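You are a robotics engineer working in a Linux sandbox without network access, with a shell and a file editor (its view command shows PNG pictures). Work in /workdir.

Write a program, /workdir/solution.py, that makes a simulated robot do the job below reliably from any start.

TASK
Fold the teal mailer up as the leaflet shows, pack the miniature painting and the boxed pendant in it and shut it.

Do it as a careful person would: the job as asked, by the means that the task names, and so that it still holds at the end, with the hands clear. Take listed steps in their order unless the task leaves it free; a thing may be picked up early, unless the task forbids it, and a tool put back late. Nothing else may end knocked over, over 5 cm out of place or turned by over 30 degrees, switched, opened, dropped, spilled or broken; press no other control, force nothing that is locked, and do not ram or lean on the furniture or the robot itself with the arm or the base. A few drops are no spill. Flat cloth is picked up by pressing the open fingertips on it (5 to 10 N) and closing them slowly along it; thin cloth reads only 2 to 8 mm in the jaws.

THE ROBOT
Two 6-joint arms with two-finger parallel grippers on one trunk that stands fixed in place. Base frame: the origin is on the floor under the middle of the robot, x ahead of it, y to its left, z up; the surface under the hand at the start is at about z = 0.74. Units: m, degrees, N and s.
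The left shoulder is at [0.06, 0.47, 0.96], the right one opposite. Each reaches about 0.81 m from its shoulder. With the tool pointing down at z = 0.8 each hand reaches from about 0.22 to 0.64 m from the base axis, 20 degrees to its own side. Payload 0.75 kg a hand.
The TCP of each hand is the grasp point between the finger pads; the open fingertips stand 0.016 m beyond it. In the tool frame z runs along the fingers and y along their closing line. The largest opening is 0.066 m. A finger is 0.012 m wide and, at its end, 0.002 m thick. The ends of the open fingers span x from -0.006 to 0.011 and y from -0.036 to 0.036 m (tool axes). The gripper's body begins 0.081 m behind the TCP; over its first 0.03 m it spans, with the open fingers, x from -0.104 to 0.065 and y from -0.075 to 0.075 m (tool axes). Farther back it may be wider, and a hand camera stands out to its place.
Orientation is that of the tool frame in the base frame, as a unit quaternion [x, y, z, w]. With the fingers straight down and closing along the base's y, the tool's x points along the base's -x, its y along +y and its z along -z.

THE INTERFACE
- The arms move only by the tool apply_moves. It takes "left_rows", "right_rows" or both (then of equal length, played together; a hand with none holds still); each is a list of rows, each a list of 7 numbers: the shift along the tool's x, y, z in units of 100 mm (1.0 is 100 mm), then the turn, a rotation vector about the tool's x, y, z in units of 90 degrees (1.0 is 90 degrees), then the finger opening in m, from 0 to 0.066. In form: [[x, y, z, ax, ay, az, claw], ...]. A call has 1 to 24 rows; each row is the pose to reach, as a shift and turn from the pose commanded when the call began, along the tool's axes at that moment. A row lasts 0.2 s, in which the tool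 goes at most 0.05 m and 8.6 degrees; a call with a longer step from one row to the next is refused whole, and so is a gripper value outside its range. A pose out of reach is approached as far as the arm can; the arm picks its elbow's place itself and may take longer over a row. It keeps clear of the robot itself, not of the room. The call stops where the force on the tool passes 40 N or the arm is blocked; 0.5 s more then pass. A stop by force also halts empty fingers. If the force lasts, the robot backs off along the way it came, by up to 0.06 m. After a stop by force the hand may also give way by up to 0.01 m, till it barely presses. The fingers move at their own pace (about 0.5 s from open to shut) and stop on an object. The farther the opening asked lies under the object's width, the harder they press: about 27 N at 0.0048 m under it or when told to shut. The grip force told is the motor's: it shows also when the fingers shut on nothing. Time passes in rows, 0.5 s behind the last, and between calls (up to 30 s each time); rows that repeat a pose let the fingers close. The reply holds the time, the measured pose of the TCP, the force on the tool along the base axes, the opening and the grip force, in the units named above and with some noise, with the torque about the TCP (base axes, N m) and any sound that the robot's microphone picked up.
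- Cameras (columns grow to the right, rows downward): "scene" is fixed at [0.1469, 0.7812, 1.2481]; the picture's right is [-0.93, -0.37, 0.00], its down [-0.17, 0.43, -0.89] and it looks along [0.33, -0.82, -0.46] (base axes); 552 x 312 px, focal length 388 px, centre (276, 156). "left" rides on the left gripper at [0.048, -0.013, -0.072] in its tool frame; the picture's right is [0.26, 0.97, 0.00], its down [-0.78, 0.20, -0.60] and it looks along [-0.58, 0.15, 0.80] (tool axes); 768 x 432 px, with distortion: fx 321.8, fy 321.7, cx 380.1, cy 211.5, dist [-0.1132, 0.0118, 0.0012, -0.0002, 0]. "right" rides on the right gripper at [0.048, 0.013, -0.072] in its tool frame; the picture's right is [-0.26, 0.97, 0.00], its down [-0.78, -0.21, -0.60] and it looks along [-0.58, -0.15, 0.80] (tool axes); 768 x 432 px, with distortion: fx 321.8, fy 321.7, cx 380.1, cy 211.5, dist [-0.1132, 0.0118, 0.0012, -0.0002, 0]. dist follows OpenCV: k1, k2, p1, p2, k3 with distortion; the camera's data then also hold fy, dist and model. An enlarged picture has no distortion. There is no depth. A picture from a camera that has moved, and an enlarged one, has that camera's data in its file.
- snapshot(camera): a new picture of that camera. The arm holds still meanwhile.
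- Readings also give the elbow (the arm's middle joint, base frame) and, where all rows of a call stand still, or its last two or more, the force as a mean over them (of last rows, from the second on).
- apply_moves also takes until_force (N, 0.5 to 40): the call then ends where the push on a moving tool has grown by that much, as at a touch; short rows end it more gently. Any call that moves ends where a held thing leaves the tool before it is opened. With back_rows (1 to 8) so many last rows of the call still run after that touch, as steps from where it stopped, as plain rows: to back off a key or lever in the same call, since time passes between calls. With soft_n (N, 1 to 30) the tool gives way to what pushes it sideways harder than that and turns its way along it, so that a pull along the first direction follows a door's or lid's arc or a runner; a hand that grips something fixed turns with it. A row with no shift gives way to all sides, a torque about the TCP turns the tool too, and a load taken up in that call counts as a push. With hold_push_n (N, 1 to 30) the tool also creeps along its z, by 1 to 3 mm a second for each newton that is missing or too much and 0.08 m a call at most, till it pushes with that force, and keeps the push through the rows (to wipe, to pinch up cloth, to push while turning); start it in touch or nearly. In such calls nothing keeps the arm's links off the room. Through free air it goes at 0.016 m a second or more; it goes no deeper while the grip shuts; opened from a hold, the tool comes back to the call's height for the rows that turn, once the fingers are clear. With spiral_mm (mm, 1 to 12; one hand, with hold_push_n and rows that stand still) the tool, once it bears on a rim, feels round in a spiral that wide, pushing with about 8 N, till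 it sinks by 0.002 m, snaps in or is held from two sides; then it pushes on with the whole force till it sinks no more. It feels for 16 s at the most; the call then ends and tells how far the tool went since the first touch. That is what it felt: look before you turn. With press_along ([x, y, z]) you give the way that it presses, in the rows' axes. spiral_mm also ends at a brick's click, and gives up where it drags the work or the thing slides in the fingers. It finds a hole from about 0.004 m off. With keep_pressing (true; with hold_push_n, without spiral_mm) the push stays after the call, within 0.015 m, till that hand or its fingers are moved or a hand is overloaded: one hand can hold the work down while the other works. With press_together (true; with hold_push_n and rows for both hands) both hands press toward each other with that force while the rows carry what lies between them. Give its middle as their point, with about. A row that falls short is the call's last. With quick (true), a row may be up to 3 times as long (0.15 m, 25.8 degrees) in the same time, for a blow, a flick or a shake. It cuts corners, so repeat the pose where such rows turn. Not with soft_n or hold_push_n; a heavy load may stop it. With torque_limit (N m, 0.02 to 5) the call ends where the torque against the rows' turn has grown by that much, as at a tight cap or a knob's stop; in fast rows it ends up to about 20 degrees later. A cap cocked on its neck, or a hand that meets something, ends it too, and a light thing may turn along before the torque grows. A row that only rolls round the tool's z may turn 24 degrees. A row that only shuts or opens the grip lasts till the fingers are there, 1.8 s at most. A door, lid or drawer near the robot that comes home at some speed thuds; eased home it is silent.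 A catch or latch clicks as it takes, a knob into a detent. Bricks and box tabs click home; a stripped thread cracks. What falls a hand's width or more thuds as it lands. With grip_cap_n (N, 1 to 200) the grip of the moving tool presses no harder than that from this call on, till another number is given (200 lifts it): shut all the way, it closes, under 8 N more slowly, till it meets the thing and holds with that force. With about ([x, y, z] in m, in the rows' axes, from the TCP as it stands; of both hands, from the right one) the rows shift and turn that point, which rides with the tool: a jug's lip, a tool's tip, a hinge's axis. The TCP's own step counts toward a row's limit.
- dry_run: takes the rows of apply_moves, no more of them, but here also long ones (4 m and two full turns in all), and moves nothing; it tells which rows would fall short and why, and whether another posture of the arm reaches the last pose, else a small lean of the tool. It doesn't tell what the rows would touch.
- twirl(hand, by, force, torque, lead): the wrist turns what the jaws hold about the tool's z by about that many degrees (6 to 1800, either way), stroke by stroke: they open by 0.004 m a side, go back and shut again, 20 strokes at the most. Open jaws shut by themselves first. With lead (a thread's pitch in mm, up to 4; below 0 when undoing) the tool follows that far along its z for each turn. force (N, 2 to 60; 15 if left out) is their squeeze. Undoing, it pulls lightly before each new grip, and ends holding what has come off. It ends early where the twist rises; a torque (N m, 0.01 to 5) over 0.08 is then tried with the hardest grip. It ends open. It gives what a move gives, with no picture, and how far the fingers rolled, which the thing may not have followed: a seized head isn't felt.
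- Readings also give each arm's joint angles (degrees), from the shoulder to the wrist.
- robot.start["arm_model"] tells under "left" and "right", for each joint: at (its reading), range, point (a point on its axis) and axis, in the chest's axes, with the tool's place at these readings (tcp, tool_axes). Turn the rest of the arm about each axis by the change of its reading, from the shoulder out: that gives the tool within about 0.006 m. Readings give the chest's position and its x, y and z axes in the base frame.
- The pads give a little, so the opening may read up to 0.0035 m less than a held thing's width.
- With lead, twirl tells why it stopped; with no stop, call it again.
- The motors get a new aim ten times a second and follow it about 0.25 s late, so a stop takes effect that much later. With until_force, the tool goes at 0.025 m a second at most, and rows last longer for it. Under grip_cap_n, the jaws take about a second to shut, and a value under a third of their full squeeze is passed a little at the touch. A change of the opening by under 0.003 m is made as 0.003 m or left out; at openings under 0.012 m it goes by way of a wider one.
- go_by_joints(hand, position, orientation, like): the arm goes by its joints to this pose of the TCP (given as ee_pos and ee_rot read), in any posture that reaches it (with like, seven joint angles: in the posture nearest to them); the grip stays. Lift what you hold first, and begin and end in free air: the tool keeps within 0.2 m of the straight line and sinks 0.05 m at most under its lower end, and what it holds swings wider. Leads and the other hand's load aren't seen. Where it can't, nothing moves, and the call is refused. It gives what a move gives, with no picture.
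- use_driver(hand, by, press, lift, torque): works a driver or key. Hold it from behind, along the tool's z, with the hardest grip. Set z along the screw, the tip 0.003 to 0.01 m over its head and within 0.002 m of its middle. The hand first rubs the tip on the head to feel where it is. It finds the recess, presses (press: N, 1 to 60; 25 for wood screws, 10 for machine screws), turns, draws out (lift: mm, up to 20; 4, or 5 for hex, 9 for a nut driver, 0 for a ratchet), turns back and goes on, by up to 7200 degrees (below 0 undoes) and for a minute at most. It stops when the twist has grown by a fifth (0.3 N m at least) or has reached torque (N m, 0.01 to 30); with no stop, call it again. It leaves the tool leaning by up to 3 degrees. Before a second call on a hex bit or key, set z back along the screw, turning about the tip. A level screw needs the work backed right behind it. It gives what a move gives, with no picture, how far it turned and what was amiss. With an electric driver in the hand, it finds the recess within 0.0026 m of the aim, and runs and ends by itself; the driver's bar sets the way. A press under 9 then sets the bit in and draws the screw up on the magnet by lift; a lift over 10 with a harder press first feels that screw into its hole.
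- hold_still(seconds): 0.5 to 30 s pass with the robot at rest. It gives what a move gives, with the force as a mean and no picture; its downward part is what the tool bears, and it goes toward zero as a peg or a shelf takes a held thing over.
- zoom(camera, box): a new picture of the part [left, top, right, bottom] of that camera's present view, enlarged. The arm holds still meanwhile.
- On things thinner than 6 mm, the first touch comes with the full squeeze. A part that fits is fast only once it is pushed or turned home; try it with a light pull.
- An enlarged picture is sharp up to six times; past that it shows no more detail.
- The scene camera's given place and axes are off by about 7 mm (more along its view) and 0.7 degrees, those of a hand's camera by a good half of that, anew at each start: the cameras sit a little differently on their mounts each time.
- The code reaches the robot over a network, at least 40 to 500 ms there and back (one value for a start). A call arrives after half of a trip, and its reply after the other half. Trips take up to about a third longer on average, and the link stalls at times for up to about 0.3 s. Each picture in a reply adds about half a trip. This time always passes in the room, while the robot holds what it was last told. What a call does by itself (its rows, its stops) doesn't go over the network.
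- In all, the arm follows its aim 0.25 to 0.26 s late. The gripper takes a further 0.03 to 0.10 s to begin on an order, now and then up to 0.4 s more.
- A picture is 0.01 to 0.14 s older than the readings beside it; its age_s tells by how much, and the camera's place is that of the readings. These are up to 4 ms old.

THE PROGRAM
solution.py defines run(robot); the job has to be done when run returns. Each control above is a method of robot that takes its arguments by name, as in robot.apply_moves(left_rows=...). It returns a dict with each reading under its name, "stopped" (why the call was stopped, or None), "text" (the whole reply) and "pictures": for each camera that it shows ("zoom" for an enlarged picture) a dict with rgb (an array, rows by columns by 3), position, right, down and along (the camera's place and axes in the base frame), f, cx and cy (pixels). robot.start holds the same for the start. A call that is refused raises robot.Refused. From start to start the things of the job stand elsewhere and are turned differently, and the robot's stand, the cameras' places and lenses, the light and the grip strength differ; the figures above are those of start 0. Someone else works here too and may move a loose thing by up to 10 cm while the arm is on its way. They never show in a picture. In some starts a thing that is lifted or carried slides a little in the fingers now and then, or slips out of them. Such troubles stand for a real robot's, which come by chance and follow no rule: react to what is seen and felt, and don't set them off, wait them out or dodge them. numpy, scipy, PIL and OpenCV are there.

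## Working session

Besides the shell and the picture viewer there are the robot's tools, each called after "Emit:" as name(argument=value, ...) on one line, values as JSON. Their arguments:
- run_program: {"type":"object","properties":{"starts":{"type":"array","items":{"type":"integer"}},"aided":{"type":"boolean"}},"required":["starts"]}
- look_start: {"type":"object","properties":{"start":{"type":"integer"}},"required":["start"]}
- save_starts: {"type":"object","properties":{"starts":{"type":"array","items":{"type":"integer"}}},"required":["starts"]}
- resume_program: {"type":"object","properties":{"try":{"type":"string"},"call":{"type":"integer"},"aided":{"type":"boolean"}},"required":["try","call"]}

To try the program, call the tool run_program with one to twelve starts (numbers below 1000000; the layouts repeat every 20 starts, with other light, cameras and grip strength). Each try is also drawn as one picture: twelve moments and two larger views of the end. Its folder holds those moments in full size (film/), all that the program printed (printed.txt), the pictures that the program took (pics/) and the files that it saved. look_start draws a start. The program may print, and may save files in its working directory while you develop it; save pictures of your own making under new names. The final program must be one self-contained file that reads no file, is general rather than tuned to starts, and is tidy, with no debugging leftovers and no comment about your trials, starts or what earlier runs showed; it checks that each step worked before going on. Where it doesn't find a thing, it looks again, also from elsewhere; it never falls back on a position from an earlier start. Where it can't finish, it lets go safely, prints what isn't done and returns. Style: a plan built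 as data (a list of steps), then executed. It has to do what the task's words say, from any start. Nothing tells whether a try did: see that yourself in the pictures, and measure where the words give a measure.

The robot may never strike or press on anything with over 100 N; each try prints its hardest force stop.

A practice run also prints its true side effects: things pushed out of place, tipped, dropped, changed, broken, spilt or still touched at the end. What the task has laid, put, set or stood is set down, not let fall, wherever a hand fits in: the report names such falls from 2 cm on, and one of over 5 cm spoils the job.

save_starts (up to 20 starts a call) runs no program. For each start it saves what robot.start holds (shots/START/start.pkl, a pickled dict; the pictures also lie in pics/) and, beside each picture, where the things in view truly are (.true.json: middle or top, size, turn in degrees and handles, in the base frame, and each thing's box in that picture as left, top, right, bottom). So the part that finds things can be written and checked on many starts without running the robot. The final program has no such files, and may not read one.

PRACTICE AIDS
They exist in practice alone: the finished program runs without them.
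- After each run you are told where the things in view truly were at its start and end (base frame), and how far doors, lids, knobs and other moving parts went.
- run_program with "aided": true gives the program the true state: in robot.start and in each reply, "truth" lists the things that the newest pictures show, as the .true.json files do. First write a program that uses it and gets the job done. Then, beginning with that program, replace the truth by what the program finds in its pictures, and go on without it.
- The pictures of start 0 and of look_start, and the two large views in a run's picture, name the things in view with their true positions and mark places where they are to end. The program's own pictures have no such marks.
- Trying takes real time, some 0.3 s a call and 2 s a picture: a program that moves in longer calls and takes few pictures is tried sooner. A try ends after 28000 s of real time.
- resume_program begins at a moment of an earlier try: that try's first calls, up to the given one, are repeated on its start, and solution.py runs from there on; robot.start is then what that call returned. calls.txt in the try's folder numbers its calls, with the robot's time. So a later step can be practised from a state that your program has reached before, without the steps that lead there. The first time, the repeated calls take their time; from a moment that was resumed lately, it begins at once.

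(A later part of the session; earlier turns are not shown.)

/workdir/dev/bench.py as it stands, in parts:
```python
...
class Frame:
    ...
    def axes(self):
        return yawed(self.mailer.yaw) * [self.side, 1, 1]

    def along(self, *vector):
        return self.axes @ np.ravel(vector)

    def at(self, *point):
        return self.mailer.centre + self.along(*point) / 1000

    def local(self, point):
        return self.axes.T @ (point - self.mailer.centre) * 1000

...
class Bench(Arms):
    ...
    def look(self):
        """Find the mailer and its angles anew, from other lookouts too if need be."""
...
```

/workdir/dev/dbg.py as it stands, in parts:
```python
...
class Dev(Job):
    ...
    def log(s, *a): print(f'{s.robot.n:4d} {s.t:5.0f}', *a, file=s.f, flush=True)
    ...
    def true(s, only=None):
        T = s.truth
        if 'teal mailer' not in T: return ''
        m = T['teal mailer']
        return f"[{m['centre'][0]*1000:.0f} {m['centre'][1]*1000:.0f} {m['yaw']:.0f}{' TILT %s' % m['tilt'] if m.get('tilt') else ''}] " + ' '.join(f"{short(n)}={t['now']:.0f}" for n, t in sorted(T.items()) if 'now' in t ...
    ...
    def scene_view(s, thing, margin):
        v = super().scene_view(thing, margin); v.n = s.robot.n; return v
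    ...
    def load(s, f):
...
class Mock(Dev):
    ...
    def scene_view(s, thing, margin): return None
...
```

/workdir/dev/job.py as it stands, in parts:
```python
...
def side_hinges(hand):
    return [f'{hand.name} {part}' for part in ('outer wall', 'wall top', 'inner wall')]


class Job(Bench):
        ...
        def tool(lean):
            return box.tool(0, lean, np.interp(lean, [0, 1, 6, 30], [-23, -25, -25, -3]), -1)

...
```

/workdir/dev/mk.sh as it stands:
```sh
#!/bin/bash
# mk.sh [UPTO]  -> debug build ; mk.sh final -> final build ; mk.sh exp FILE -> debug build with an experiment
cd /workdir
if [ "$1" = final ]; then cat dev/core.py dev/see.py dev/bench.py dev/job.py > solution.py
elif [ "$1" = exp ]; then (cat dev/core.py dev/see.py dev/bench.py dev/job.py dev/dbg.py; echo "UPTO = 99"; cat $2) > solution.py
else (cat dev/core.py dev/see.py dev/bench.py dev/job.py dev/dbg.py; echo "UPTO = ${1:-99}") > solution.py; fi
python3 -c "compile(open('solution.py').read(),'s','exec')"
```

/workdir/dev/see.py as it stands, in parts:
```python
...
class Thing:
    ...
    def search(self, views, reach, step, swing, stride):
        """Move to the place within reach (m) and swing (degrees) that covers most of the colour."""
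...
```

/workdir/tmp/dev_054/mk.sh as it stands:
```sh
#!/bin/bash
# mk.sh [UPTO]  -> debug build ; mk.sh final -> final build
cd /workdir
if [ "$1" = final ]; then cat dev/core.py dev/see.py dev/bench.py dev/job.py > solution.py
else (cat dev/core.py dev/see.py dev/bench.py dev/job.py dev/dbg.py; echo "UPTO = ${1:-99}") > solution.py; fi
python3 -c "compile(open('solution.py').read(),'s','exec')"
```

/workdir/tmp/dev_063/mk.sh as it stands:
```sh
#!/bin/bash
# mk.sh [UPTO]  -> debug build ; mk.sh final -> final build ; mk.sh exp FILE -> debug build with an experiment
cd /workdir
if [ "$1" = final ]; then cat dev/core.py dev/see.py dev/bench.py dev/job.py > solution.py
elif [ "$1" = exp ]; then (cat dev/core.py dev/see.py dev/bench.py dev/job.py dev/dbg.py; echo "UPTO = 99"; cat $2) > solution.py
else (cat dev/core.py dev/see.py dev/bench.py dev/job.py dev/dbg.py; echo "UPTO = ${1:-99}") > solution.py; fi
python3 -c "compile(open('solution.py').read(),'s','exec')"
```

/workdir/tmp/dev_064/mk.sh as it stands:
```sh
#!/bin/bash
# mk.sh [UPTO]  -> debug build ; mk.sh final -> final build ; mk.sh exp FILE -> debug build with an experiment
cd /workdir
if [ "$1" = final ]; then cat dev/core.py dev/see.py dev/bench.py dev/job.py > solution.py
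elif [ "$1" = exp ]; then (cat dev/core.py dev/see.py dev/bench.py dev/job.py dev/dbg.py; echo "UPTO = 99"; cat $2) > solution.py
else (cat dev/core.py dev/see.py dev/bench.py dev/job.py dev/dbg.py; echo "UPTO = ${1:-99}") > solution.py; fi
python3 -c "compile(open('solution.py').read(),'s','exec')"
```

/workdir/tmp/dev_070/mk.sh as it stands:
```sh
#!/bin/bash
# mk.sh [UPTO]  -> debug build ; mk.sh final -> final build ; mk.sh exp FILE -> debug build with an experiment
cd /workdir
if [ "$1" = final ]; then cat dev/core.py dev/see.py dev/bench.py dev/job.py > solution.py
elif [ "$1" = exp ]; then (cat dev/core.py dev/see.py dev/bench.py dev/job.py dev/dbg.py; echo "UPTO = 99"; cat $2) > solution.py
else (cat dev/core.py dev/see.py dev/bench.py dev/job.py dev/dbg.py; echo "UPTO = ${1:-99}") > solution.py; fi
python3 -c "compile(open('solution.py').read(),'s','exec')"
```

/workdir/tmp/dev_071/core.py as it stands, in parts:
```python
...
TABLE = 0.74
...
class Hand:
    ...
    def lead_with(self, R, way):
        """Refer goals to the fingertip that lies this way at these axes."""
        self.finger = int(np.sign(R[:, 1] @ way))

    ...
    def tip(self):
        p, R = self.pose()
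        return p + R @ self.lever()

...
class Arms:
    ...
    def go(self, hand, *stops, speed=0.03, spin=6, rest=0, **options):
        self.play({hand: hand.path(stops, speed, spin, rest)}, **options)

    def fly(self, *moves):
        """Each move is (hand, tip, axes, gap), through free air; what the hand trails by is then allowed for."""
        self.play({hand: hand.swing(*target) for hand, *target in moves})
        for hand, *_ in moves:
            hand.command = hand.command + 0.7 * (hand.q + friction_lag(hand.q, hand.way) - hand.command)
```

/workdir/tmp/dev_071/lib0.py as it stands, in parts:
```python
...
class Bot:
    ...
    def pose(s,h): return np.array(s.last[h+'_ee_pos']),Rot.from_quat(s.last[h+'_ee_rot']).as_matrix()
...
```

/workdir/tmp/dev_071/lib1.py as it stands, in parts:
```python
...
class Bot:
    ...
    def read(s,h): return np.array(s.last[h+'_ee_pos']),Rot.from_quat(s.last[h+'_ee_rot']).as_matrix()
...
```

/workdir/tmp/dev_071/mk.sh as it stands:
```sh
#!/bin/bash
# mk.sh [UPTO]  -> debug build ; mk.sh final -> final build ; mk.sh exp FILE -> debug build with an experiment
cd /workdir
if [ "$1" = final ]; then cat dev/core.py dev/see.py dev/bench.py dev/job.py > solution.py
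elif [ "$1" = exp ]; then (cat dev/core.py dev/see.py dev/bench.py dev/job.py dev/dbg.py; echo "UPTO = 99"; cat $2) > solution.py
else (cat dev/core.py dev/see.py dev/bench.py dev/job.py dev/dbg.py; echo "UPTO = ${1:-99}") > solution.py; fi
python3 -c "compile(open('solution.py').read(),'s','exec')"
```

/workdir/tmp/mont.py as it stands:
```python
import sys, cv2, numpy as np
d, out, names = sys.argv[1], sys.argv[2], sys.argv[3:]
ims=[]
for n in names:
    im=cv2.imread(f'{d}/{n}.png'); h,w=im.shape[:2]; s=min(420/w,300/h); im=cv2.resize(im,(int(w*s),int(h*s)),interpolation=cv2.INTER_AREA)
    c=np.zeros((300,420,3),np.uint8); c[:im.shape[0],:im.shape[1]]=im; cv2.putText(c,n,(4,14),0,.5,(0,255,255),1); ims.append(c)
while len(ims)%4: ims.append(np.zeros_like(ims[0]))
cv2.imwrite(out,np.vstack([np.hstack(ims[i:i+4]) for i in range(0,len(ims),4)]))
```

```bash
cd /workdir; python3 - <<'E'
import re
for l in open('runs/073_start1003/log.txt'):
    l=re.sub(r'\s+',' ',l).replace('. ',' ').replace('.]',']').replace('[ ','[')
    l=re.sub(r"\['\d+/\d+.*?\] ",'',l)
    if ' mv ' in l and not re.search(r'[a-z]=',l) and ' f[' not in l: continue
    print(l[:150])
E
```

```text
 371 696 ADOPT [367 -4 -90] lbe=95 lfe=94 liw=31 low=54 lwt=43 rbe=89 rfe=92 
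 374 696 LOOK True [368.3 -8.9 -90.4] low=54 lwt=38 liw=38 off [1.3 -4.9 -0.4] lwt 38/43 liw 38/31 rfe 96/92 
 374 696 SUB front 
 376 706 mv r [190 -22 130] e[1.2 1.5 -1.3] g0 [367 -4 -90] lbe=95 lfe=94 liw=31 low=54 lwt=43 rbe=89 rfe=92 
 377 708 mv r [56 -24 90] e[2.6 -0.4 -1 ] g0 [367 -4 -90] bw=82 fw=84 
 379 708 LOOK True [368.5 -10 -90.4] off [1.5 -6 -0.4] liw 37/31 rfe 99/92 
 382 712 mv r [46 -10 3] e[-2.8 2.4 -0 ] g0 f[0 0 -22] [367 -4 -90] 
 384 712 LOOK True [368.7 -9.8 -90.4] off [1.7 -5.8 -0.4] rfe 99/92 
 388 721 mv l [76 -59 28] e[-1.3 -4.4 -0.2] g0 f[0 2 0] [368 -5 -91] liw=28 low=56 lwt=48 
 389 723 mv l [150 -85 60] e[-0.9 -3.5 -1.7] g0 [368 -5 -91] low=54 lwt=43 
 392 726 LOOK True [369.4 -10.5 -91.2] fw=83 off [1.4 -5.5 -0.2] rfe 99/92 
 392 726 SUB back 
 397 739 mv l [97 49 132] e[0.2 -1 -0.8] g66 f[-0 -0 0] [368 -5 -91] bw=91 
 398 741 mv l [157 91 156] e[1 1 -1.7] g66 [368 -5 -91] bw=83 
 402 750 LOOK True [370 -10.2 -91.1] bw=82 off [2 -5.2 -0.1] rfe 99/92 
 402 750 ACT roll the left side in 
 404 758 mv l [91 -4 36] e[-0.1 -0.4 1.2] g66 f[-2 -0 0] [368 -5 -91] lfe=96 liw=33 low=91 lwt=47 
 405 761 NOTE ['stopped in row 7 (left hand): the held thing left the tool; the commanded pose is now the measured one'] 
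 406 762 mv l [78 -4 66] e[2.6 -3.6 -8.5] g12 f[-0 0 -8] r3.7 n0.1 [367 -5 -90] lbe=89 lfe=89 liw=62 low=88 lwt=87 
 407 763 mv l [76 -4 64] e[3.8 -3.4 -10.3] g16 f[3 0 -18] [367 -5 -90] liw=65 lwt=90 
 408 765 mv l [72 -4 61] e[6 -2.9 -8.8] g20 f[4 0 -11] [367 -5 -90] liw=60 
 409 766 mv l [65 -4 55] e[6.2 -0 -4.6] g26 f[3 -0 -5] [367 -5 -90] liw=50 lwt=87 
 410 767 mv l [58 -7 42] e[5.6 3.1 -1.4] g34 f[2 -0 -3] [367 -5 -90] 
 414 778 mv l [55 -7 27] e[3 2.5 2.6] g34 f[2 0 -1] [367 -5 -90] liw=57 lwt=89 
 415 779 mv l [56 -7 17] e[2.5 1.9 3.5] g34 f[1 -0 -0] [367 -5 -90] liw=62 
 416 781 mv l [90 -4 11] e[-2.6 1.6 8.4] g8 [368 -4 -92] liw=110 lwt=71 
 417 782 mv l [87 -2 13] e[0.7 -0.4 5.7] g8 f[0 0 -10] [370 -4 -90] 
 418 784 mv l [88 -3 13] e[0.2 0.1 6 ] g8 f[0 0 -17] [370 -4 -90] 
 420 787 mv l [89 -2 19] e[2.3 1 1.4] g66 [371 -2 -91] lwt=70 
 426 796 LOOK True [372.5 -6.9 -90.9] low=88 lwt=74 liw=80 off [1.5 -4.9 0.1] lfe 95/90 lwt 74/70 liw 80/109 rfe 100/92 
 430 805 mv l [83 -4 64] e[-0.6 2.3 0.7] g0 f[0 0 -16] [372 -2 -91] 
 435 811 LOOK True [371.2 -4.3 -90.4] off [1.2 -5.3 -0.4] lfe 95/89 lbe 98/89 lwt 76/70 liw 79/109 rfe 98/92 
 435 811 SUB front 
 440 820 LOOK True [371.5 -5.4 -90.4] off [1.5 -6.4 -0.4] lfe 94/89 lwt 78/70 liw 79/109 rfe 99/92 
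 443 824 mv r [46 -10 3] e[-0.9 1.5 -0.4] g0 f[0 0 -22] [370 1 -90] 
 445 824 LOOK True [372.3 -4.8 -90.4] off [2.3 -5.8 -0.4] lfe 94/90 liw 79/109 rfe 99/92 
 449 833 mv l [76 -59 28] e[-0.5 -3 -0.7] g0 f[0 2 0] [371 1 -90] fw=86 liw=64 low=86 lwt=51 
 450 836 mv l [150 -85 60] e[0.2 0.6 -1.4] g0 [371 1 -90] fw=84 low=54 
 453 839 LOOK True [373.2 -4 -90.8] fw=83 off [2.2 -5 -0.8] lfe 94/89 lbe 100/89!! liw 79/64 rfe 100/92 
 453 839 SUB back 
 458 853 mv l [97 49 132] e[-0.4 1.5 -1.8] g66 f[-0 -0 0] [371 1 -90] bw=90 
 459 855 mv l [157 91 156] e[1.5 2.3 -2.2] g66 [371 1 -90] bw=83 
 463 864 LOOK True [373.3 -3.9 -90.8] bw=82 off [2.3 -4.9 -0.8] lfe 94/89 lbe 100/89!! liw 79/64 rfe 100/92 
 463 864 ACT roll the left side in 
 469 885 NOTE ['stopped in row 7 (left hand): the force on the tool passed its limit at 40 N (the readings are from after the stop); the commanded pos
 469 885 mv l [67 0 65] e[0 0 0] g39 [386 -9 -93] bw=84 lbe=113 lfe=106 liw=47 low=63 lwt=68 
 469 885 TROUBLE roll the left side in: stopped in row 7 (left hand): the force on the tool passed its limit at 40 N (the readings are from after the 
 470 885 mv l [67 0 65] e[0 0.7 0.2] g39 [386 -10 -93] lbe=110 lfe=102 liw=52 lwt=64 
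 471 887 mv l [67 0 65] e[-0.1 -0.1 0 ] g66 [386 -10 -93] lbe=95 lfe=94 liw=56 low=53 lwt=55 
 472 889 mv l [71 -30 128] e[1.7 -2.8 0.8] g66 [386 -10 -93] lwt=52 
 477 897 LOOK True [387.5 -14.5 -93.2] low=52 lwt=29 liw=78 off [1.5 -4.5 -0.2] lbe 100/95 lwt 29/52 liw 78/56 rfe 101/92!! 
 482 910 LOOK True [387.8 -15.5 -93.2] off [1.8 -5.5 -0.2] lbe 100/95 liw 78/56 rfe 101/92!! 
 484 913 mv r [25 -61 42] e[2.4 1.4 -2.2] g2 [386 -10 -93] fw=78 
 485 917 mv r [25 -61 44] e[1.2 0.1 -2.7] g2 [361 7 -90 TILT 1] bw=79 
 492 930 LOOK True [362 2.2 -89.8] off [1 -4.8 0.2] lbe 100/95 lwt 30/52 liw 77/56 rfe 95/92 
 492 930 SUB front 
 497 940 LOOK True [362.3 1.4 -89.8] off [1.3 -5.6 0.2] lwt 31/52 liw 76/56 rfe 96/92 
 500 944 mv r [46 -10 3] e[-1 2.8 -0.2] g0 f[0 0 -22] [361 7 -90] 
 502 944 LOOK True [362.2 1.4 -89.8] off [1.2 -5.6 0.2] lbe 101/95 liw 75/56 rfe 96/92 
 506 952 mv l [76 -59 28] e[-1.5 -3 -0.6] g0 f[-0 2 0] [362 6 -90] fw=84 lwt=57 
 507 954 mv l [150 -85 60] e[-1.1 -0.4 -1 ] g0 [362 6 -90] lwt=52 
 510 957 LOOK True [363.3 0.9 -90.7] fw=84 off [1.3 -5.1 -0.7] lbe 102/95 liw 74/57 rfe 96/92 
 510 957 SUB back 
 515 971 mv l [97 49 132] e[-1.5 -0.1 -2 ] g66 f[-0 -0 0] [362 6 -90] bw=91 
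 516 973 mv l [157 91 156] e[-0.1 0.4 -3.7] g66 [362 6 -90] bw=82 
 520 982 LOOK True [363.2 0.8 -90.6] bw=82 off [1.2 -5.2 -0.6] lbe 102/95 liw 73/57 rfe 96/92 
 520 982 ACT roll the left side in 
 522 990 mv l [91 -4 36] e[-0.3 1.7 1.1] g66 f[-2 -0 0] [362 6 -90] liw=59 low=91 
 523 993 mv l [78 -4 66] e[3.3 -3.6 -9.2] g12 f[-0 -0 -8] r6.9 n-0.4 [360 7 -89] lbe=89 lfe=89 liw=95 low=88 lwt=64 
 524 994 mv l [76 -4 64] e[4.9 -3.4 -11.8] g16 f[3 0 -18] [360 7 -89] liw=90 lwt=73 
 525 996 mv l [72 -4 61] e[7.9 -2.7 -12 ] g20 f[4 0 -11] [360 7 -89] 
 526 996 mv l [65 -4 55] e[8.5 2 -8.2] g27 f[3 0 -5] [360 7 -89] liw=81 lwt=67 
 527 998 mv l [58 -7 42] e[6.3 3.9 -4.7] g34 f[2 -0 -3] [360 7 -89] lwt=65 
 531 1010 mv l [55 -7 27] e[4.7 3.8 -2 ] g34 f[2 -0 -1] [360 7 -89] liw=84 
 532 1011 mv l [56 -7 17] e[4.1 3.8 0.6] g34 f[1 -0 -0] [360 8 -90] liw=86 
 533 1012 mv l [90 -4 11] e[-0.7 2 4 ] g8 [361 8 -90] liw=112 low=90 
 534 1014 mv l [89 -2 9] e[0 0.6 0.3] g9 f[0 0 -10] [361 8 -90] liw=101 lwt=80 
 535 1015 NOTE ['heard: click'] 
 535 1015 mv l [89 -1 8] e[0.1 0.4 -0.6] g9 f[0 0 -17] [361 8 -90] bw=88 fw=88 liw=97 lwt=83 
 543 1028 LOOK True [364.2 -0.2 -90.7] low=90 lwt=70 liw=80 off [1.2 -4.2 -0.7] lfe 94/89 lwt 70/84 liw 80/96 rfe 97/91 
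 547 1036 mv l [83 -4 64] e[2.5 1.8 -1.7] g0 f[0 0 -16] [363 4 -90] liw=89 lwt=90 
 552 1043 LOOK True [364.3 0.5 -90.7] off [1.3 -3.5 -0.7] lfe 94/90 lbe 102/90!! lwt 68/90 liw 77/89 rfe 97/91 
 552 1043 STEP 20 roll the left side in True x3 [363 4 -90] bw=88 fw=88 lbe=90 lfe=90 liw=89 low=90 lwt=90 rbe=88 rfe=91 
```

```bash
cd /workdir; grep "LOOK" runs/072_start1003/log.txt | sed 's/.*off//' | awk 'NR%12==1' | cut -c1-30 | tr '\n' ' '; grep CAL runs/072_start1003/log.txt | sed 's/.*\] \[array/[array/';  python3 - <<'E'
import re
on=0
for l in open('runs/072_start1003/log.txt'):
    if 'ACT roll' in l: on=1
    if 'STEP' in l: on=0
    if not on: continue
    l=re.sub(r'\s+',' ',l).replace('. ',' ').replace('.]',']').replace('[ ','[')
    l=re.sub(r"\['\d+/\d+.*?\] ",'',l)
    if ' mv ' in l and not re.search(r'(wt|iw)=',l): continue
    print(l[:150])
E
```

```text
 [ 1.4 -3.5 -0.7]  [ 2.  -5.2 -0.2]  [ 1.7 -3.9 -0.6]  [ 1.4 -4.7  0.1] lfe 93/89 lb  [ 1.7 -4.7  0.2]  [ 0.9 -3.7 -0.1] lwt 92/90 li [array([ 0.3, -0.3, -0.3, -2.2, -0.7, -0.6]), array([-0.4,  0. , -0.5,  0.6,  0.9, -3.2])]
 369 690 ACT roll the left side in 
 374 698 mv l [203 -4 19] e[2.5 0.9 0.3] g0 f[-2 -0 1] [369 2 -91] liw=25 lwt=5 
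 375 699 mv l [195 -4 38] e[0.2 0.8 1.2] g0 f[-2 -0 1] [369 2 -91] liw=30 low=6 lwt=8 
 376 701 mv l [174 -4 70] e[-1.4 -0.3 0.8] g0 f[-2 -0 1] [369 2 -91] liw=33 low=22 lwt=11 
 377 702 mv l [142 -4 90] e[0.7 -0.4 0.9] g0 f[-2 -0 1] [369 2 -91] liw=39 low=38 lwt=13 
 378 703 mv l [115 -4 90] e[0.3 -0.5 1.1] g22 f[-2 -0 1] [369 2 -91] liw=29 low=65 lwt=8 
 379 704 mv l [94 -4 81] e[-0.5 -1.9 1.9] g22 f[-2 -0 1] r15.7 n4.6 [369 2 -91] liw=24 low=84 lwt=6 
 380 706 mv l [87 -4 72] e[-0.4 -2 2.9] g22 f[-2 -0 -1] r6.5 n4.0 [369 2 -91] low=91 lwt=7 
 381 707 mv l [85 -4 72] e[-0.8 -2.1 1.4] g22 f[-6 0 -6] r5.7 n3.7 [369 2 -91] lbe=101 lfe=106 liw=29 lwt=12 
 382 708 mv l [79 -4 71] e[0.5 -1.9 -1 ] g22 f[-4 0 -9] r4.6 n2.7 [369 2 -91] liw=34 lwt=33 
 383 709 mv l [74 -4 66] e[4.3 -2.1 -5.9] g20 f[-0 0 -9] r3.7 n0.6 [369 2 -91] lbe=93 lfe=95 liw=30 low=90 lwt=83 
 384 710 mv l [69 -4 62] e[4.4 -0.6 -4.9] g23 f[2 -0 -8] r8.9 n1.1 [369 2 -91] liw=37 lwt=88 
 385 711 mv l [65 -4 55] e[4.5 1.3 -3.7] g26 f[3 -0 -5] [369 2 -91] liw=42 
 386 712 mv l [58 -7 42] e[6.2 3.5 -1.1] g34 f[2 0 -3] [369 2 -91] lfe=91 liw=50 
 390 724 mv l [55 -7 27] e[5.7 1.9 -0.8] g37 f[2 -0 -1] [369 3 -91] liw=56 
 391 725 mv l [56 -7 17] e[3.1 1.6 0.1] g37 f[1 0 -0] [369 3 -91] liw=60 
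 392 727 mv l [90 -4 11] e[-3 0.7 6.6] g8 [371 2 -91 TILT 1] liw=113 lwt=67 
 393 728 NOTE ['heard: click'] 
 393 728 mv l [87 -3 12] e[1.6 -0 0.6] g9 f[0 0 -10] [371 3 -91] bw=88 fw=88 liw=97 lwt=83 
 401 740 LOOK True [371.9 -1.2 -91.2] low=90 lwt=70 liw=79 off [1.9 -4.2 -0.2] lfe 93/89 lwt 70/83 liw 79/97 rfe 96/92 
 405 749 mv l [83 -4 64] e[1.8 2.7 -1.5] g0 f[0 0 -16] [370 3 -91] liw=89 lwt=91 
 410 755 LOOK True [371.4 1.3 -90.9] off [1.4 -4.7 0.1] lfe 93/89 lbe 100/89!! lwt 68/91 liw 77/89 
 435 795 ACT roll the right side in 
 440 802 mv r [203 -4 19] e[2.3 -0.9 1 ] g0 f[-2 0 1] [371 4 -91] riw=24 rwt=5 
 441 804 mv r [195 -4 38] e[0.1 -0.9 0.6] g0 f[-2 0 1] [371 4 -91] riw=30 row=5 rwt=9 
 442 805 mv r [174 -4 70] e[-0.7 -1.9 0.4] g0 f[-2 0 1] [371 4 -91] riw=32 row=22 rwt=11 
 443 806 mv r [142 -4 90] e[0.9 -1.9 0.2] g0 f[-2 0 1] [371 4 -91] riw=40 row=36 rwt=14 
 444 808 mv r [115 -4 90] e[-0.6 -2 0.4] g22 f[-2 0 1] [371 4 -91] riw=28 row=65 rwt=8 
 445 809 mv r [94 -4 81] e[-1.3 -2.4 1.8] g22 f[-2 0 1] r15.9 n3.8 [371 3 -91] riw=24 row=84 rwt=6 
 447 811 mv r [85 -4 72] e[-0.6 -2.7 0.5] g22 f[-6 0 -6] r5.6 n2.4 [371 3 -91] riw=30 rwt=13 
 448 812 mv r [79 -4 71] e[0.5 -2.6 -1.9] g22 f[-4 0 -9] r5.2 n1.5 [371 3 -91] riw=34 rwt=34 
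 449 814 mv r [74 -4 66] e[3.7 -2.4 -5.6] g20 f[-0 -0 -9] r4.6 n0.1 [371 3 -91] riw=31 rwt=77 
 450 815 mv r [69 -4 62] e[5.6 -2 -6.4] g23 f[2 -0 -8] r7.3 n0.5 [371 3 -91] riw=29 rwt=99 
 451 817 mv r [65 -4 55] e[5.9 -0.3 -4.5] g27 f[3 0 -5] [371 3 -91] riw=33 
 452 818 mv r [58 -7 42] e[5.5 2.2 -1.2] g34 f[2 -0 -3] [371 3 -91] riw=40 
 456 830 mv r [55 -7 27] e[3.8 1.1 0.1] g34 f[2 -0 -1] [371 3 -91] riw=48 
 457 831 mv r [56 -7 17] e[2.8 -0.5 0.2] g34 f[1 0 -0] [371 2 -91] riw=54 
 458 832 mv r [90 -4 11] e[-0.8 1.7 7.4] g8 [376 1 -90] riw=109 rwt=71 
 460 836 NOTE ['heard: click'] 
 460 836 mv r [91 -3 12] e[0.2 -0.2 4.8] g9 f[0 0 -17] [375 -1 -90 TILT 1] riw=99 rwt=81 
 468 847 LOOK True [376.3 -6.9 -90.6] row=86 rwt=89 riw=89 off [1.3 -3.9 -0.6] rfe 93/89 row 86/90 rwt 89/81 riw 89/98 
 472 856 mv r [83 -4 64] e[2.4 2.5 -2.6] g0 f[0 0 -16] [375 -3 -90 TILT 3] riw=86 rwt=94 
 477 863 LOOK True [375 -11.4 -91.1] off [2 -4.4 -0.1] rfe 93/89 rbe 92/89 row 93/90 rwt 89/94 riw 89/85 
```

```bash
cd /workdir; sed -n 3,27p dev/see.py
```

```text
def rectangle(x0, x1, y0, y1):
    return [(x0, y0), (x1, y0), (x1, y1), (x0, y1)]


def mailer_parts():
    """name: (parent, a point of the hinge, its axis, outline), in mm on the flat blank; x to its right, y to its lid."""
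    tuck = [(72.4, 209.1), (72.4, 238), (70, 251), (63, 259), (52, 263)]
    parts = {'base': (None, None, None, rectangle(-89.1, 89.1, -52.2, 52.4)),
             'front wall': ('base', (0, -51.4), (-1, 0), rectangle(-85.8, 85.8, -110.4, -50.6)),
             'back wall': ('base', (0, 51.6), (1, 0), rectangle(-85.8, 85.8, 50.8, 111.2)),
             'lid': ('back wall', (0, 110.4), (1, 0), rectangle(-78, 78, 109.6, 210.7)),
             'tuck flap': ('lid', (0, 209.9), (1, 0), tuck + [(-x, y) for x, y in tuck[::-1]])}
    ear = [(84.2, 54.3), (130, 54.3), (132.6, 57.5), (132.6, 93), (106.5, 107), (84.2, 108.5)]
    for side, word in HAND_OF.items():
        for name, parent, x, outline in (
                ('front ear', 'front wall', 85, [(x, -y) for x, y in ear]),
                ('back ear', 'back wall', 85, ear),
                ('outer wall', 'base', 88.3, rectangle(87.5, 148, -53, 53)),
                ('wall top', f'{word} outer wall', 147.2, rectangle(146.4, 155, -49, 49)),
                ('inner wall', f'{word} wall top', 154.2, [(153.4, -48.7), (211.1, -46), (211.1, 46), (153.4, 48.7)]),
                ('lid wing', 'lid', 77.2, [(76.4, 112), (90, 115), (100, 121.6), (110, 131.5), (120, 144.5),
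                                           (126.9, 155), (126.9, 185.5), (76.4, 204.3)])):
            parts[f'{word} {name}'] = (parent, (side * x, 0), (0, -side), [(side * x, y) for x, y in outline])
    return parts
```

```bash
cd /workdir; cat > tmp/t73.py <<'E'
import re,glob,sys
# seat rows: first pinch, pushes, click position
for f in sorted(sum((glob.glob(f'runs/{p}*/log.txt') for p in sys.argv[1:]),[])):
    L=open(f).read().split('\n'); A={}
    for i,l in enumerate(L):
        for k,v in re.findall(r'\b([lr](?:iw|wt|ow))=(-?\d+)',l) if ' mv ' in l else []: A[k]=int(v)
        m=re.search(r'mv +([lr]) \[ *90\. +-4\. +11\.\] e\[([^\]]*)\] g(\d+)',l)
        if m:
            s=m[1]; e=[float(x) for x in m[2].split()]; n=0; c='-'
            for x in L[i+1:i+10]:
                if 'click' in x: c=n+1; break
                if ' mv ' in x: n+=1
            print(f"{f[5:8]}/{f.split('start')[1][:-8]}{s} x{e[0]:.0f} z{e[2]:.0f} g{m[3]} {A.get(s+'ow')},{A.get(s+'wt')},{A.get(s+'iw')} c{0 if 'click' in L[i-1] else c}",end=' | ')
E
python3 tmp/t73.py 068 070 072 073
```

```text
068/116l x-1 z4 g8 88,70,110 c1 | 068/116r x1 z7 g8 88,70,110 c2 | 068/24l x-0 z4 g8 88,70,110 c1 | 068/24r x-1 z5 g9 88,71,109 c1 | 068/43l x-2 z6 g8 91,70,110 c1 | 068/43r x-2 z5 g8 88,69,111 c1 | 068/46l x2 z-0 g8 91,70,110 c2 | 068/46r x1 z6 g8 90,71,109 c1 | 068/48l x2 z5 g8 87,70,110 c- | 068/48r x-0 z6 g8 88,70,110 c2 | 068/49l x-4 z6 g8 91,68,112 c1 | 068/49r x-3 z5 g8 88,68,112 c1 | 068/51l x-1 z5 g8 91,71,109 c1 | 068/51r x3 z6 g8 87,71,109 c- | 068/51r x-3 z5 g8 90,69,111 c- | 068/52l x0 z3 g8 89,71,109 c1 | 068/52r x-1 z7 g8 90,70,110 c- | 068/52r x-2 z6 g8 90,69,111 c1 | 068/54l x-2 z6 g8 88,70,110 c- | 068/54r x5 z7 g8 87,71,109 c- | 068/55l x-3 z6 g8 91,68,112 c1 | 068/55r x-2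 z6 g8 88,70,110 c1 | 068/58l x-0 z5 g8 91,71,109 c1 | 068/58r x0 z6 g8 88,71,109 c2 | 068/59l x-6 z7 g8 88,68,112 c1 | 068/59r x-0 z6 g9 90,71,109 c1 | 070/60l x2 z2 g8 91,71,109 c1 | 070/60r x-3 z6 g8 90,70,110 c1 | 070/61l x0 z4 g8 91,70,110 c2 | 070/61r x2 z5 g8 88,71,109 c2 | 070/62l x-0 z4 g8 88,70,110 c2 | 070/62r x-0 z7 g8 90,70,110 c1 | 070/64l x-0 z5 g8 89,70,110 c1 | 070/64r x2 z4 g8 90,70,110 c2 | 070/65l x-0 z5 g8 91,71,109 c1 | 070/65r x-0 z8 g8 89,68,112 c- | 070/67l x-1 z6 g8 91,71,109 c1 | 070/67r x1 z6 g8 88,71,109 c2 | 070/70l x-3 z7 g8 91,70,110 c2 | 070/70r x1 z5 g8 89,71,109 c- | 070/73l x-2 z5 g8 91,70,110 c1 | 070/73r x1 z8 g8 90,71,109 c- | 070/75l x-2 z5 g8 91,70,110 c1 | 070/75r x1 z6 g8 88,72,109 c- | 070/77l x2 z5 g8 91,72,109 c- | 070/77r x-4 z6 g8 90,69,111 c1 | 070/78l x1 z7 g8 88,71,110 c- | 070/78r x1 z10 g8 90,71,109 c2 | 070/79l x-3 z4 g8 91,70,110 c1 | 070/79r x0 z5 g8 88,71,109 c1 | 072/1003l x-3 z7 g8 90,67,113 c1 | 072/1003r x-1 z7 g8 90,71,109 c2 | 072/80l x-1 z6 g8 91,69,111 c2 | 072/80r x2 z5 g9 90,71,109 c- | 072/81l x2 z4 g8 91,70,110 c1 | 072/81r x1 z4 g8 88,71,109 c1 | 072/82l x1 z4 g8 91,71,109 c1 | 072/82r x0 z6 g8 90,70,110 c1 | 072/83l x-0 z6 g8 91,71,109 c2 | 072/83r x1 z6 g8 90,71,109 c2 | 072/84l x-2 z4 g8 88,68,112 c1 | 072/84r x2 z4 g8 88,71,109 c2 | 073/1003l x-3 z8 g8 88,71,110 c- | 073/1003l x-1 z4 g8 90,65,112 c2 | 
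```

```bash
cd /workdir; sed -n 424,436p runs/073_start1003/calls.txt | tr '\n' ';'; echo; for r in 070_start65 070_start70 070_start73 070_start75 070_start77 070_start78 072_start80 068_start51 068_start52; do python3 - $r <<'E'
import re,sys
L=open(f'runs/{sys.argv[1]}/log.txt').read().split('\n')
for i,l in enumerate(L):
    if re.search(r'mv +([lr]) \[ *90\. +-4\. +11\.\]',l) and not any('click' in x for x in L[i:i+5]):
        o=[]
        for x in L[i:i+22]:
            if 'STEP' in x or 'SUB' in x: break
            m=re.search(r'mv +[lr] \[([^\]]*)\] e\[([^\]]*)\] g(\d+)( f\[[^\]]*\])?',x)
            if 'click' in x: o.append('CLICK')
            if m and (m[4] or x is l): o.append(f"z{float(m[1].split()[2])+float(m[2].split()[2]):.1f} g{m[3]} f{m[4].split()[-1][:-2] if m[4] else 0} "+' '.join(re.findall(r'[lr](?:iw|wt)=\d+',x)))
        print(sys.argv[1],' | '.join(o))
E
done
```

```text
424 795.9 s zoom;425 796.0 s snapshot;426 796.1 s snapshot;427 800.5 s apply_moves;428 801.5 s apply_moves;429 802.8 s apply_moves;430 804.6 s apply_moves;431 806.6 s apply_moves;432 811.4 s apply_moves;433 811.4 s zoom;434 811.5 s snapshot;435 811.6 s snapshot;436 817.2 s apply_moves;
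070_start65 z18.9 g8 f0 riw=112 rwt=68 | z18.9 g9 f-10  | z18.0 g9 f-17 riw=103 rwt=78 | CLICK | z61.9 g0 f-16 riw=88 rwt=91
070_start70 z16.1 g8 f0 riw=109 rwt=71 | z15.9 g8 f-10  | z15.7 g8 f-17 riw=105 rwt=75 | CLICK | z62.5 g0 f-16 riw=88 rwt=91
070_start73 z18.6 g8 f0 riw=109 rwt=71 | z18.7 g9 f-10  | z17.8 g9 f-17 riw=106 rwt=74 | CLICK | z61.8 g0 f-16 riw=88 rwt=91
070_start75 z16.8 g8 f0 riw=109 rwt=72 | z16.8 g9 f-10  | z16.2 g9 f-17 riw=102 rwt=78 | CLICK | z62.2 g0 f-16 riw=87 rwt=92
070_start77 z15.9 g8 f0 liw=109 lwt=72 | z15.8 g9 f-10 liw=107 lwt=73 | z15.5 g9 f-17 liw=104 lwt=76 | CLICK | z62.2 g0 f-16 liw=88 lwt=92
070_start78 z17.8 g8 f0 liw=110 lwt=71 | z17.3 g9 f-10 liw=108 lwt=72 | z16.7 g9 f-17 liw=106 lwt=75 | CLICK | z62.3 g0 f-16 liw=87 lwt=93
072_start80 z15.8 g9 f0 riw=109 rwt=71 | z15.8 g9 f-10  | z15.8 g9 f-17 riw=106 rwt=75 | CLICK | z62.4 g0 f-16 riw=88 rwt=91
068_start51 z17.3 g8 f0 riw=109 rwt=71 | z16.9 g8 f-10  | z17.0 g8 f-17 
068_start51 z15.8 g8 f0 riw=111 rwt=69 | z14.5 g9 f-10 riw=104 rwt=77 | z13.7 g9 f-17 riw=102 rwt=78 | CLICK | z61.9 g0 f-16 riw=87 rwt=92
068_start52 z18.3 g8 f0 riw=110 rwt=70 | z17.8 g8 f-10  | z17.6 g8 f-17  | z64.3 g0 f-16 
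```

```bash
cd /workdir; python3 - <<'E'
import pickle
S=pickle.load(open('tmp/adopt1003.pkl','rb')); S['n']=435; S['adopt']="s.clicks_before[-1] = s.clicks"; pickle.dump(S,open('state.pkl','wb'))
E
cat > dev/e25.py <<'E'
def experiment(job):
    hand = job.hands[-1]; box = hand.box; job.look(); seen = []
    take = job.take
    def spy(r): seen[:] = [r]; return take(r)
    job.take = spy
    def tell(t):
        r = seen[0]; T = job.truth
        print(t, box.local(hand.tip()).round(1), 'gap', r['left_finger_gap'], 'grip', r['left_grasp_force'], 'F', r['left_force'], [T[n]['now'] for n in side_hinges(hand)], 'clicks', job.clicks - job.clicks_before[-1])
    R = box.tool(0, 0, -23, -1); hand.lead_with(R, box.along(X))
    job.fly((hand, box.at(95, -25, 90), R, 0.04))
    job.go(hand, (box.at(100, -8, 45),), (box.at(100, -4, 14),), speed=0.015); tell('down')
    job.go(hand, (box.at(90, -4, 11), R, 0.0), rest=3); tell('pinch')
    for grip, push in ((9, 10), (12, 17), (9, 17), (7, 17), (5, 17), (5, 22)):
        lower = np.maximum(hand.tip() - 0.006 * Z, [-1, -1, TABLE + 0.008])
        job.go(hand, (lower, None, None, -push * Z), speed=0.002, rest=3, grip_cap_n=grip); tell((grip, push))
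        if job.clicks > job.clicks_before[-1]: break
E
dev/mk.sh exp dev/e25.py
```

```text
(no output)
```

Emit:
resume_program(try="073_start1003", call=435, aided=true)

```text
start 1003: the program ran to its end; ended at 826 s after 11 calls; force stops 0; side effects: mailer left side is still touched; mailer left inner is still touched; picture: runs/074_start1003/film.png
truly, at the start (base frame, m): teal mailer middle [0.352, 0.011, 0.741], turned -60.0 degrees; miniature painting middle [0.356, 0.311, 0.748], turned -101.0 degrees; teal mailer inside top [0.356, 0.013, 0.743], turned -60.0 degrees; boxed pendant middle [0.378, -0.273, 0.749], turned -114.0 degrees; teal mailer right wall top middle [0.427, -0.12, 0.741], turned to -0.0 degrees (shut 90.0, open 0.0); teal mailer right inner wall middle [0.443, -0.148, 0.741], turned to -0.0 degrees (shut 90.0, open 0.0); teal mailer right outer wall middle [0.411, -0.091, 0.741], turned to -0.0 degrees (shut 90.0, open 0.0); teal mailer right front ear middle [0.336, -0.121, 0.741], turned to -0.0 degrees (shut 90.0, open 0.0); teal mailer right back ear middle [0.475, -0.043, 0.741], turned to 0.0 degrees (shut 90.0, open 0.0); teal mailer front wall middle [0.282, -0.028, 0.741], turned to 0.0 degrees (shut 90.0, open 0.0); teal mailer left back ear middle [0.369, 0.144, 0.741], turned to 0.0 degrees (shut 90.0, open 0.0); teal mailer back wall middle [0.423, 0.051, 0.741], turned to -0.0 degrees (shut 90.0, open 0.0); teal mailer left lid wing middle [0.444, 0.176, 0.741], turned to 0.0 degrees (shut 90.0, open 0.0); teal mailer left inner wall middle [0.262, 0.17, 0.741], turned to -0.0 degrees (shut 90.0, open 0.0); teal mailer right lid wing middle [0.541, 0.005, 0.741], turned to 0.0 degrees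 (shut 90.0, open 0.0); teal mailer left wall top middle [0.278, 0.143, 0.741], turned to -0.0 degrees (shut 90.0, open 0.0)
truly, at the end (base frame, m): teal mailer middle [0.37, 0.001, 0.741], turned -90.0 degrees; miniature painting middle [0.46, 0.275, 0.748], turned -89.0 degrees; teal mailer inside top [0.374, 0.001, 0.743], turned -90.0 degrees; boxed pendant middle [0.444, -0.256, 0.749], turned -90.0 degrees; teal mailer left outer wall middle [0.37, 0.09, 0.771], turned to 90.1 degrees (shut 90.0, open 0.0); teal mailer left inner wall middle [0.37, 0.083, 0.773], turned to 98.1 degrees (shut 90.0, open 0.0); teal mailer left front ear middle [0.339, 0.086, 0.771], turned to 89.6 degrees (shut 90.0, open 0.0); teal mailer left wall top middle [0.37, 0.086, 0.801], turned to 82.3 degrees (shut 90.0, open 0.0); teal mailer left back ear middle [0.4, 0.086, 0.771], turned to 89.6 degrees (shut 90.0, open 0.0); teal mailer front wall middle [0.317, 0.001, 0.771], turned to 87.5 degrees (shut 90.0, open 0.0); teal mailer back wall middle [0.423, 0.001, 0.771], turned to 87.2 degrees (shut 90.0, open 0.0); teal mailer left lid wing middle [0.425, 0.1, 0.851], turned to 1.1 degrees (shut 90.0, open 0.0); teal mailer lid middle [0.426, 0.001, 0.85], turned to 0.7 degrees (shut 90.0, open 0.0); teal mailer right front ear middle [0.339, -0.083, 0.771], turned to 91.5 degrees (shut 90.0, open 0.0); teal mailer right lid wing middle [0.426, -0.097, 0.851], turned to 0.0 degrees (shut 90.0, open 0.0); teal mailer right back ear middle [0.4, -0.084, 0.771], turned to 88.2 degrees (shut 90.0, open 0.0)
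truly, parts that move: teal mailer right wall top turns from 90 (shut) to 0 (open) degrees: -0 at the start, -0 to 0.7 on the way, 0.5 at the end; teal mailer right inner wall turns from 90 (shut) to 0 (open) degrees: -0 at the start, -0.1 to -0 on the way, -0.1 at the end; teal mailer right outer wall turns from 90 (shut) to 0 (open) degrees: -0 at the start, -0 to 0.4 on the way, 0.3 at the end; teal mailer right front ear turns from 90 (shut) to 0 (open) degrees: -0 at the start, -0 to 91.9 on the way, 91.5 at the end; teal mailer right back ear turns from 90 (shut) to 0 (open) degrees: 0 at the start, 0 to 88.6 on the way, 88.2 at the end; teal mailer front wall turns from 90 (shut) to 0 (open) degrees: 0 at the start, 0 to 87.5 on the way, 87.5 at the end; teal mailer left back ear turns from 90 (shut) to 0 (open) degrees: 0 at the start, 0 to 95.2 on the way, 89.6 at the end; teal mailer back wall turns from 90 (shut) to 0 (open) degrees: -0 at the start, -0 to 91.2 on the way, 87.2 at the end
down [100.   -3.7  15.9] gap 0.0391 grip 0.0 F [-4.7, 5.6, 3.2] [89.8, 69.8, 108.6] clicks 0
pinch [87.9 -3.8 15.9] gap 0.0081 grip 33.3 F [4.9, -8.9, 0.3] [90.0, 67.6, 112.4] clicks 0
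(9, 10) [87.2 -3.  12.2] gap 0.0088 grip 8.8 F [-3.9, 6.3, 12.8] [90.2, 82.3, 98.1] clicks 1
```

```bash
cd /workdir; python3 - <<'E'
import pickle
S=pickle.load(open('tmp/adopt1003.pkl','rb')); S['n']=362; S['adopt']="pass"; pickle.dump(S,open('state.pkl','wb'))
E
cat > dev/e26.py <<'E'
def experiment(job):
    hand = job.hands[-1]; box = hand.box; r = job.robot.start
    job.mailer.state[1] -= 0.0045
    hand.gap = hand.opening
    for f in (-1, 1):
        hand.finger = f; print('finger', f, box.local(hand.tip()).round(1))
    print(r['left_force'], r['left_finger_gap'], job.true(), (box.axes.T @ hand.pose()[1]).round(2).tolist())
    job.scene_view(job.mailer, 0.02)
E
dev/mk.sh exp dev/e26.py
```

```text
(no output)
```

Emit:
resume_program(try="071_start1003", call=362, aided=true)

```text
start 1003: the program ran to its end; ended at 683 s after 4 calls; force stops 0; side effects: mailer left side is still touched; mailer left inner is still touched; picture: runs/075_start1003/film.png
truly, at the start (base frame, m): teal mailer middle [0.352, 0.011, 0.741], turned -60.0 degrees; miniature painting middle [0.356, 0.311, 0.748], turned -101.0 degrees; teal mailer inside top [0.356, 0.013, 0.743], turned -60.0 degrees; boxed pendant middle [0.378, -0.273, 0.749], turned -114.0 degrees; teal mailer right wall top middle [0.427, -0.12, 0.741], turned to -0.0 degrees (shut 90.0, open 0.0); teal mailer right inner wall middle [0.443, -0.148, 0.741], turned to -0.0 degrees (shut 90.0, open 0.0); teal mailer right outer wall middle [0.411, -0.091, 0.741], turned to -0.0 degrees (shut 90.0, open 0.0); teal mailer right front ear middle [0.336, -0.121, 0.741], turned to -0.0 degrees (shut 90.0, open 0.0); teal mailer right back ear middle [0.475, -0.043, 0.741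], turned to 0.0 degrees (shut 90.0, open 0.0); teal mailer front wall middle [0.282, -0.028, 0.741], turned to 0.0 degrees (shut 90.0, open 0.0); teal mailer left back ear middle [0.369, 0.144, 0.741], turned to 0.0 degrees (shut 90.0, open 0.0); teal mailer back wall middle [0.423, 0.051, 0.741], turned to -0.0 degrees (shut 90.0, open 0.0); teal mailer left lid wing middle [0.444, 0.176, 0.741], turned to 0.0 degrees (shut 90.0, open 0.0); teal mailer left inner wall middle [0.262, 0.17, 0.741], turned to -0.0 degrees (shut 90.0, open 0.0); teal mailer right lid wing middle [0.541, 0.005, 0.741], turned to 0.0 degrees (shut 90.0, open 0.0); teal mailer left wall top middle [0.278, 0.143, 0.741], turned to -0.0 degrees (shut 90.0, open 0.0)
truly, at the end (base frame, m): teal mailer middle [0.367, 0.001, 0.741], turned -90.0 degrees; miniature painting middle [0.46, 0.275, 0.748], turned -89.0 degrees; teal mailer inside top [0.371, 0.0, 0.743], turned -90.0 degrees; boxed pendant middle [0.444, -0.256, 0.749], turned -90.0 degrees; teal mailer left wall top middle [0.367, 0.083, 0.802], turned to 56.9 degrees (shut 90.0, open 0.0); teal mailer left inner wall middle [0.367, 0.054, 0.792], turned to 54.0 degrees (shut 90.0, open 0.0); teal mailer left outer wall middle [0.367, 0.087, 0.771], turned to 92.9 degrees (shut 90.0, open 0.0); teal mailer left back ear middle [0.403, 0.074, 0.772], turned to 118.3 degrees (shut 90.0, open 0.0); teal mailer left front ear middle [0.331, 0.072, 0.771], turned to 126.8 degrees (shut 90.0, open 0.0); teal mailer left lid wing middle [0.432, 0.098, 0.85], turned to 1.2 degrees (shut 90.0, open 0.0); teal mailer front wall middle [0.312, 0.001, 0.771], turned to 84.1 degrees (shut 90.0, open 0.0); teal mailer back wall middle [0.422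, 0.0, 0.771], turned to 82.4 degrees (shut 90.0, open 0.0); teal mailer lid middle [0.432, 0.0, 0.85], turned to 0.9 degrees (shut 90.0, open 0.0); teal mailer tuck flap middle [0.44, 0.0, 0.925], turned to -0.0 degrees (shut 90.0, open 0.0); teal mailer right front ear middle [0.334, -0.083, 0.772], turned to 91.9 degrees (shut 90.0, open 0.0); teal mailer right back ear middle [0.399, -0.085, 0.772], turned to 88.6 degrees (shut 90.0, open 0.0)
truly, parts that move: teal mailer right wall top turns from 90 (shut) to 0 (open) degrees: -0 at the start, -0 to 1.1 on the way, 0.8 at the end; teal mailer right inner wall turns from 90 (shut) to 0 (open) degrees: -0 at the start, -0.1 to -0 on the way, -0.1 at the end; teal mailer right outer wall turns from 90 (shut) to 0 (open) degrees: -0 at the start, -0.1 to 0.7 on the way, 0.6 at the end; teal mailer right front ear turns from 90 (shut) to 0 (open) degrees: -0 at the start, -12.6 to 156.3 on the way, 91.9 at the end; teal mailer right back ear turns from 90 (shut) to 0 (open) degrees: 0 at the start, -9.1 to 151.3 on the way, 88.6 at the end; teal mailer front wall turns from 90 (shut) to 0 (open) degrees: 0 at the start, 0 to 140.9 on the way, 84.1 at the end; teal mailer left back ear turns from 90 (shut) to 0 (open) degrees: 0 at the start, -4 to 161.9 on the way, 118.3 at the end; teal mailer back wall turns from 90 (shut) to 0 (open) degrees: -0 at the start, -0 to 89.8 on the way, 82.4 at the end
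finger -1 [52.2  6.5 56.4]
finger 1 [88.3  5.5 51.1]
[-9.9, 17.8, 31.9] 0.0365 [367 1 -90] bw=82 fw=84 lbe=118 lfe=127 liw=52 low=93 lwt=58 rbe=89 rfe=92 [[-0.09, 0.99, -0.11], [-0.89, -0.03, 0.46], [-0.45, -0.14, -0.88]]
```

```bash
cd /workdir; ls runs/075_start1003/pics | grep png | tr '\n' ' ' | tail -c 200; python3 tmp/mont.py runs/075_start1003/pics tmp/m1.png $(ls runs/075_start1003/pics | grep png | tail -4 | sed 's/.png//')
```

```text
409_scene.png 410_left.png 411_right.png 412_zoom.png 
```

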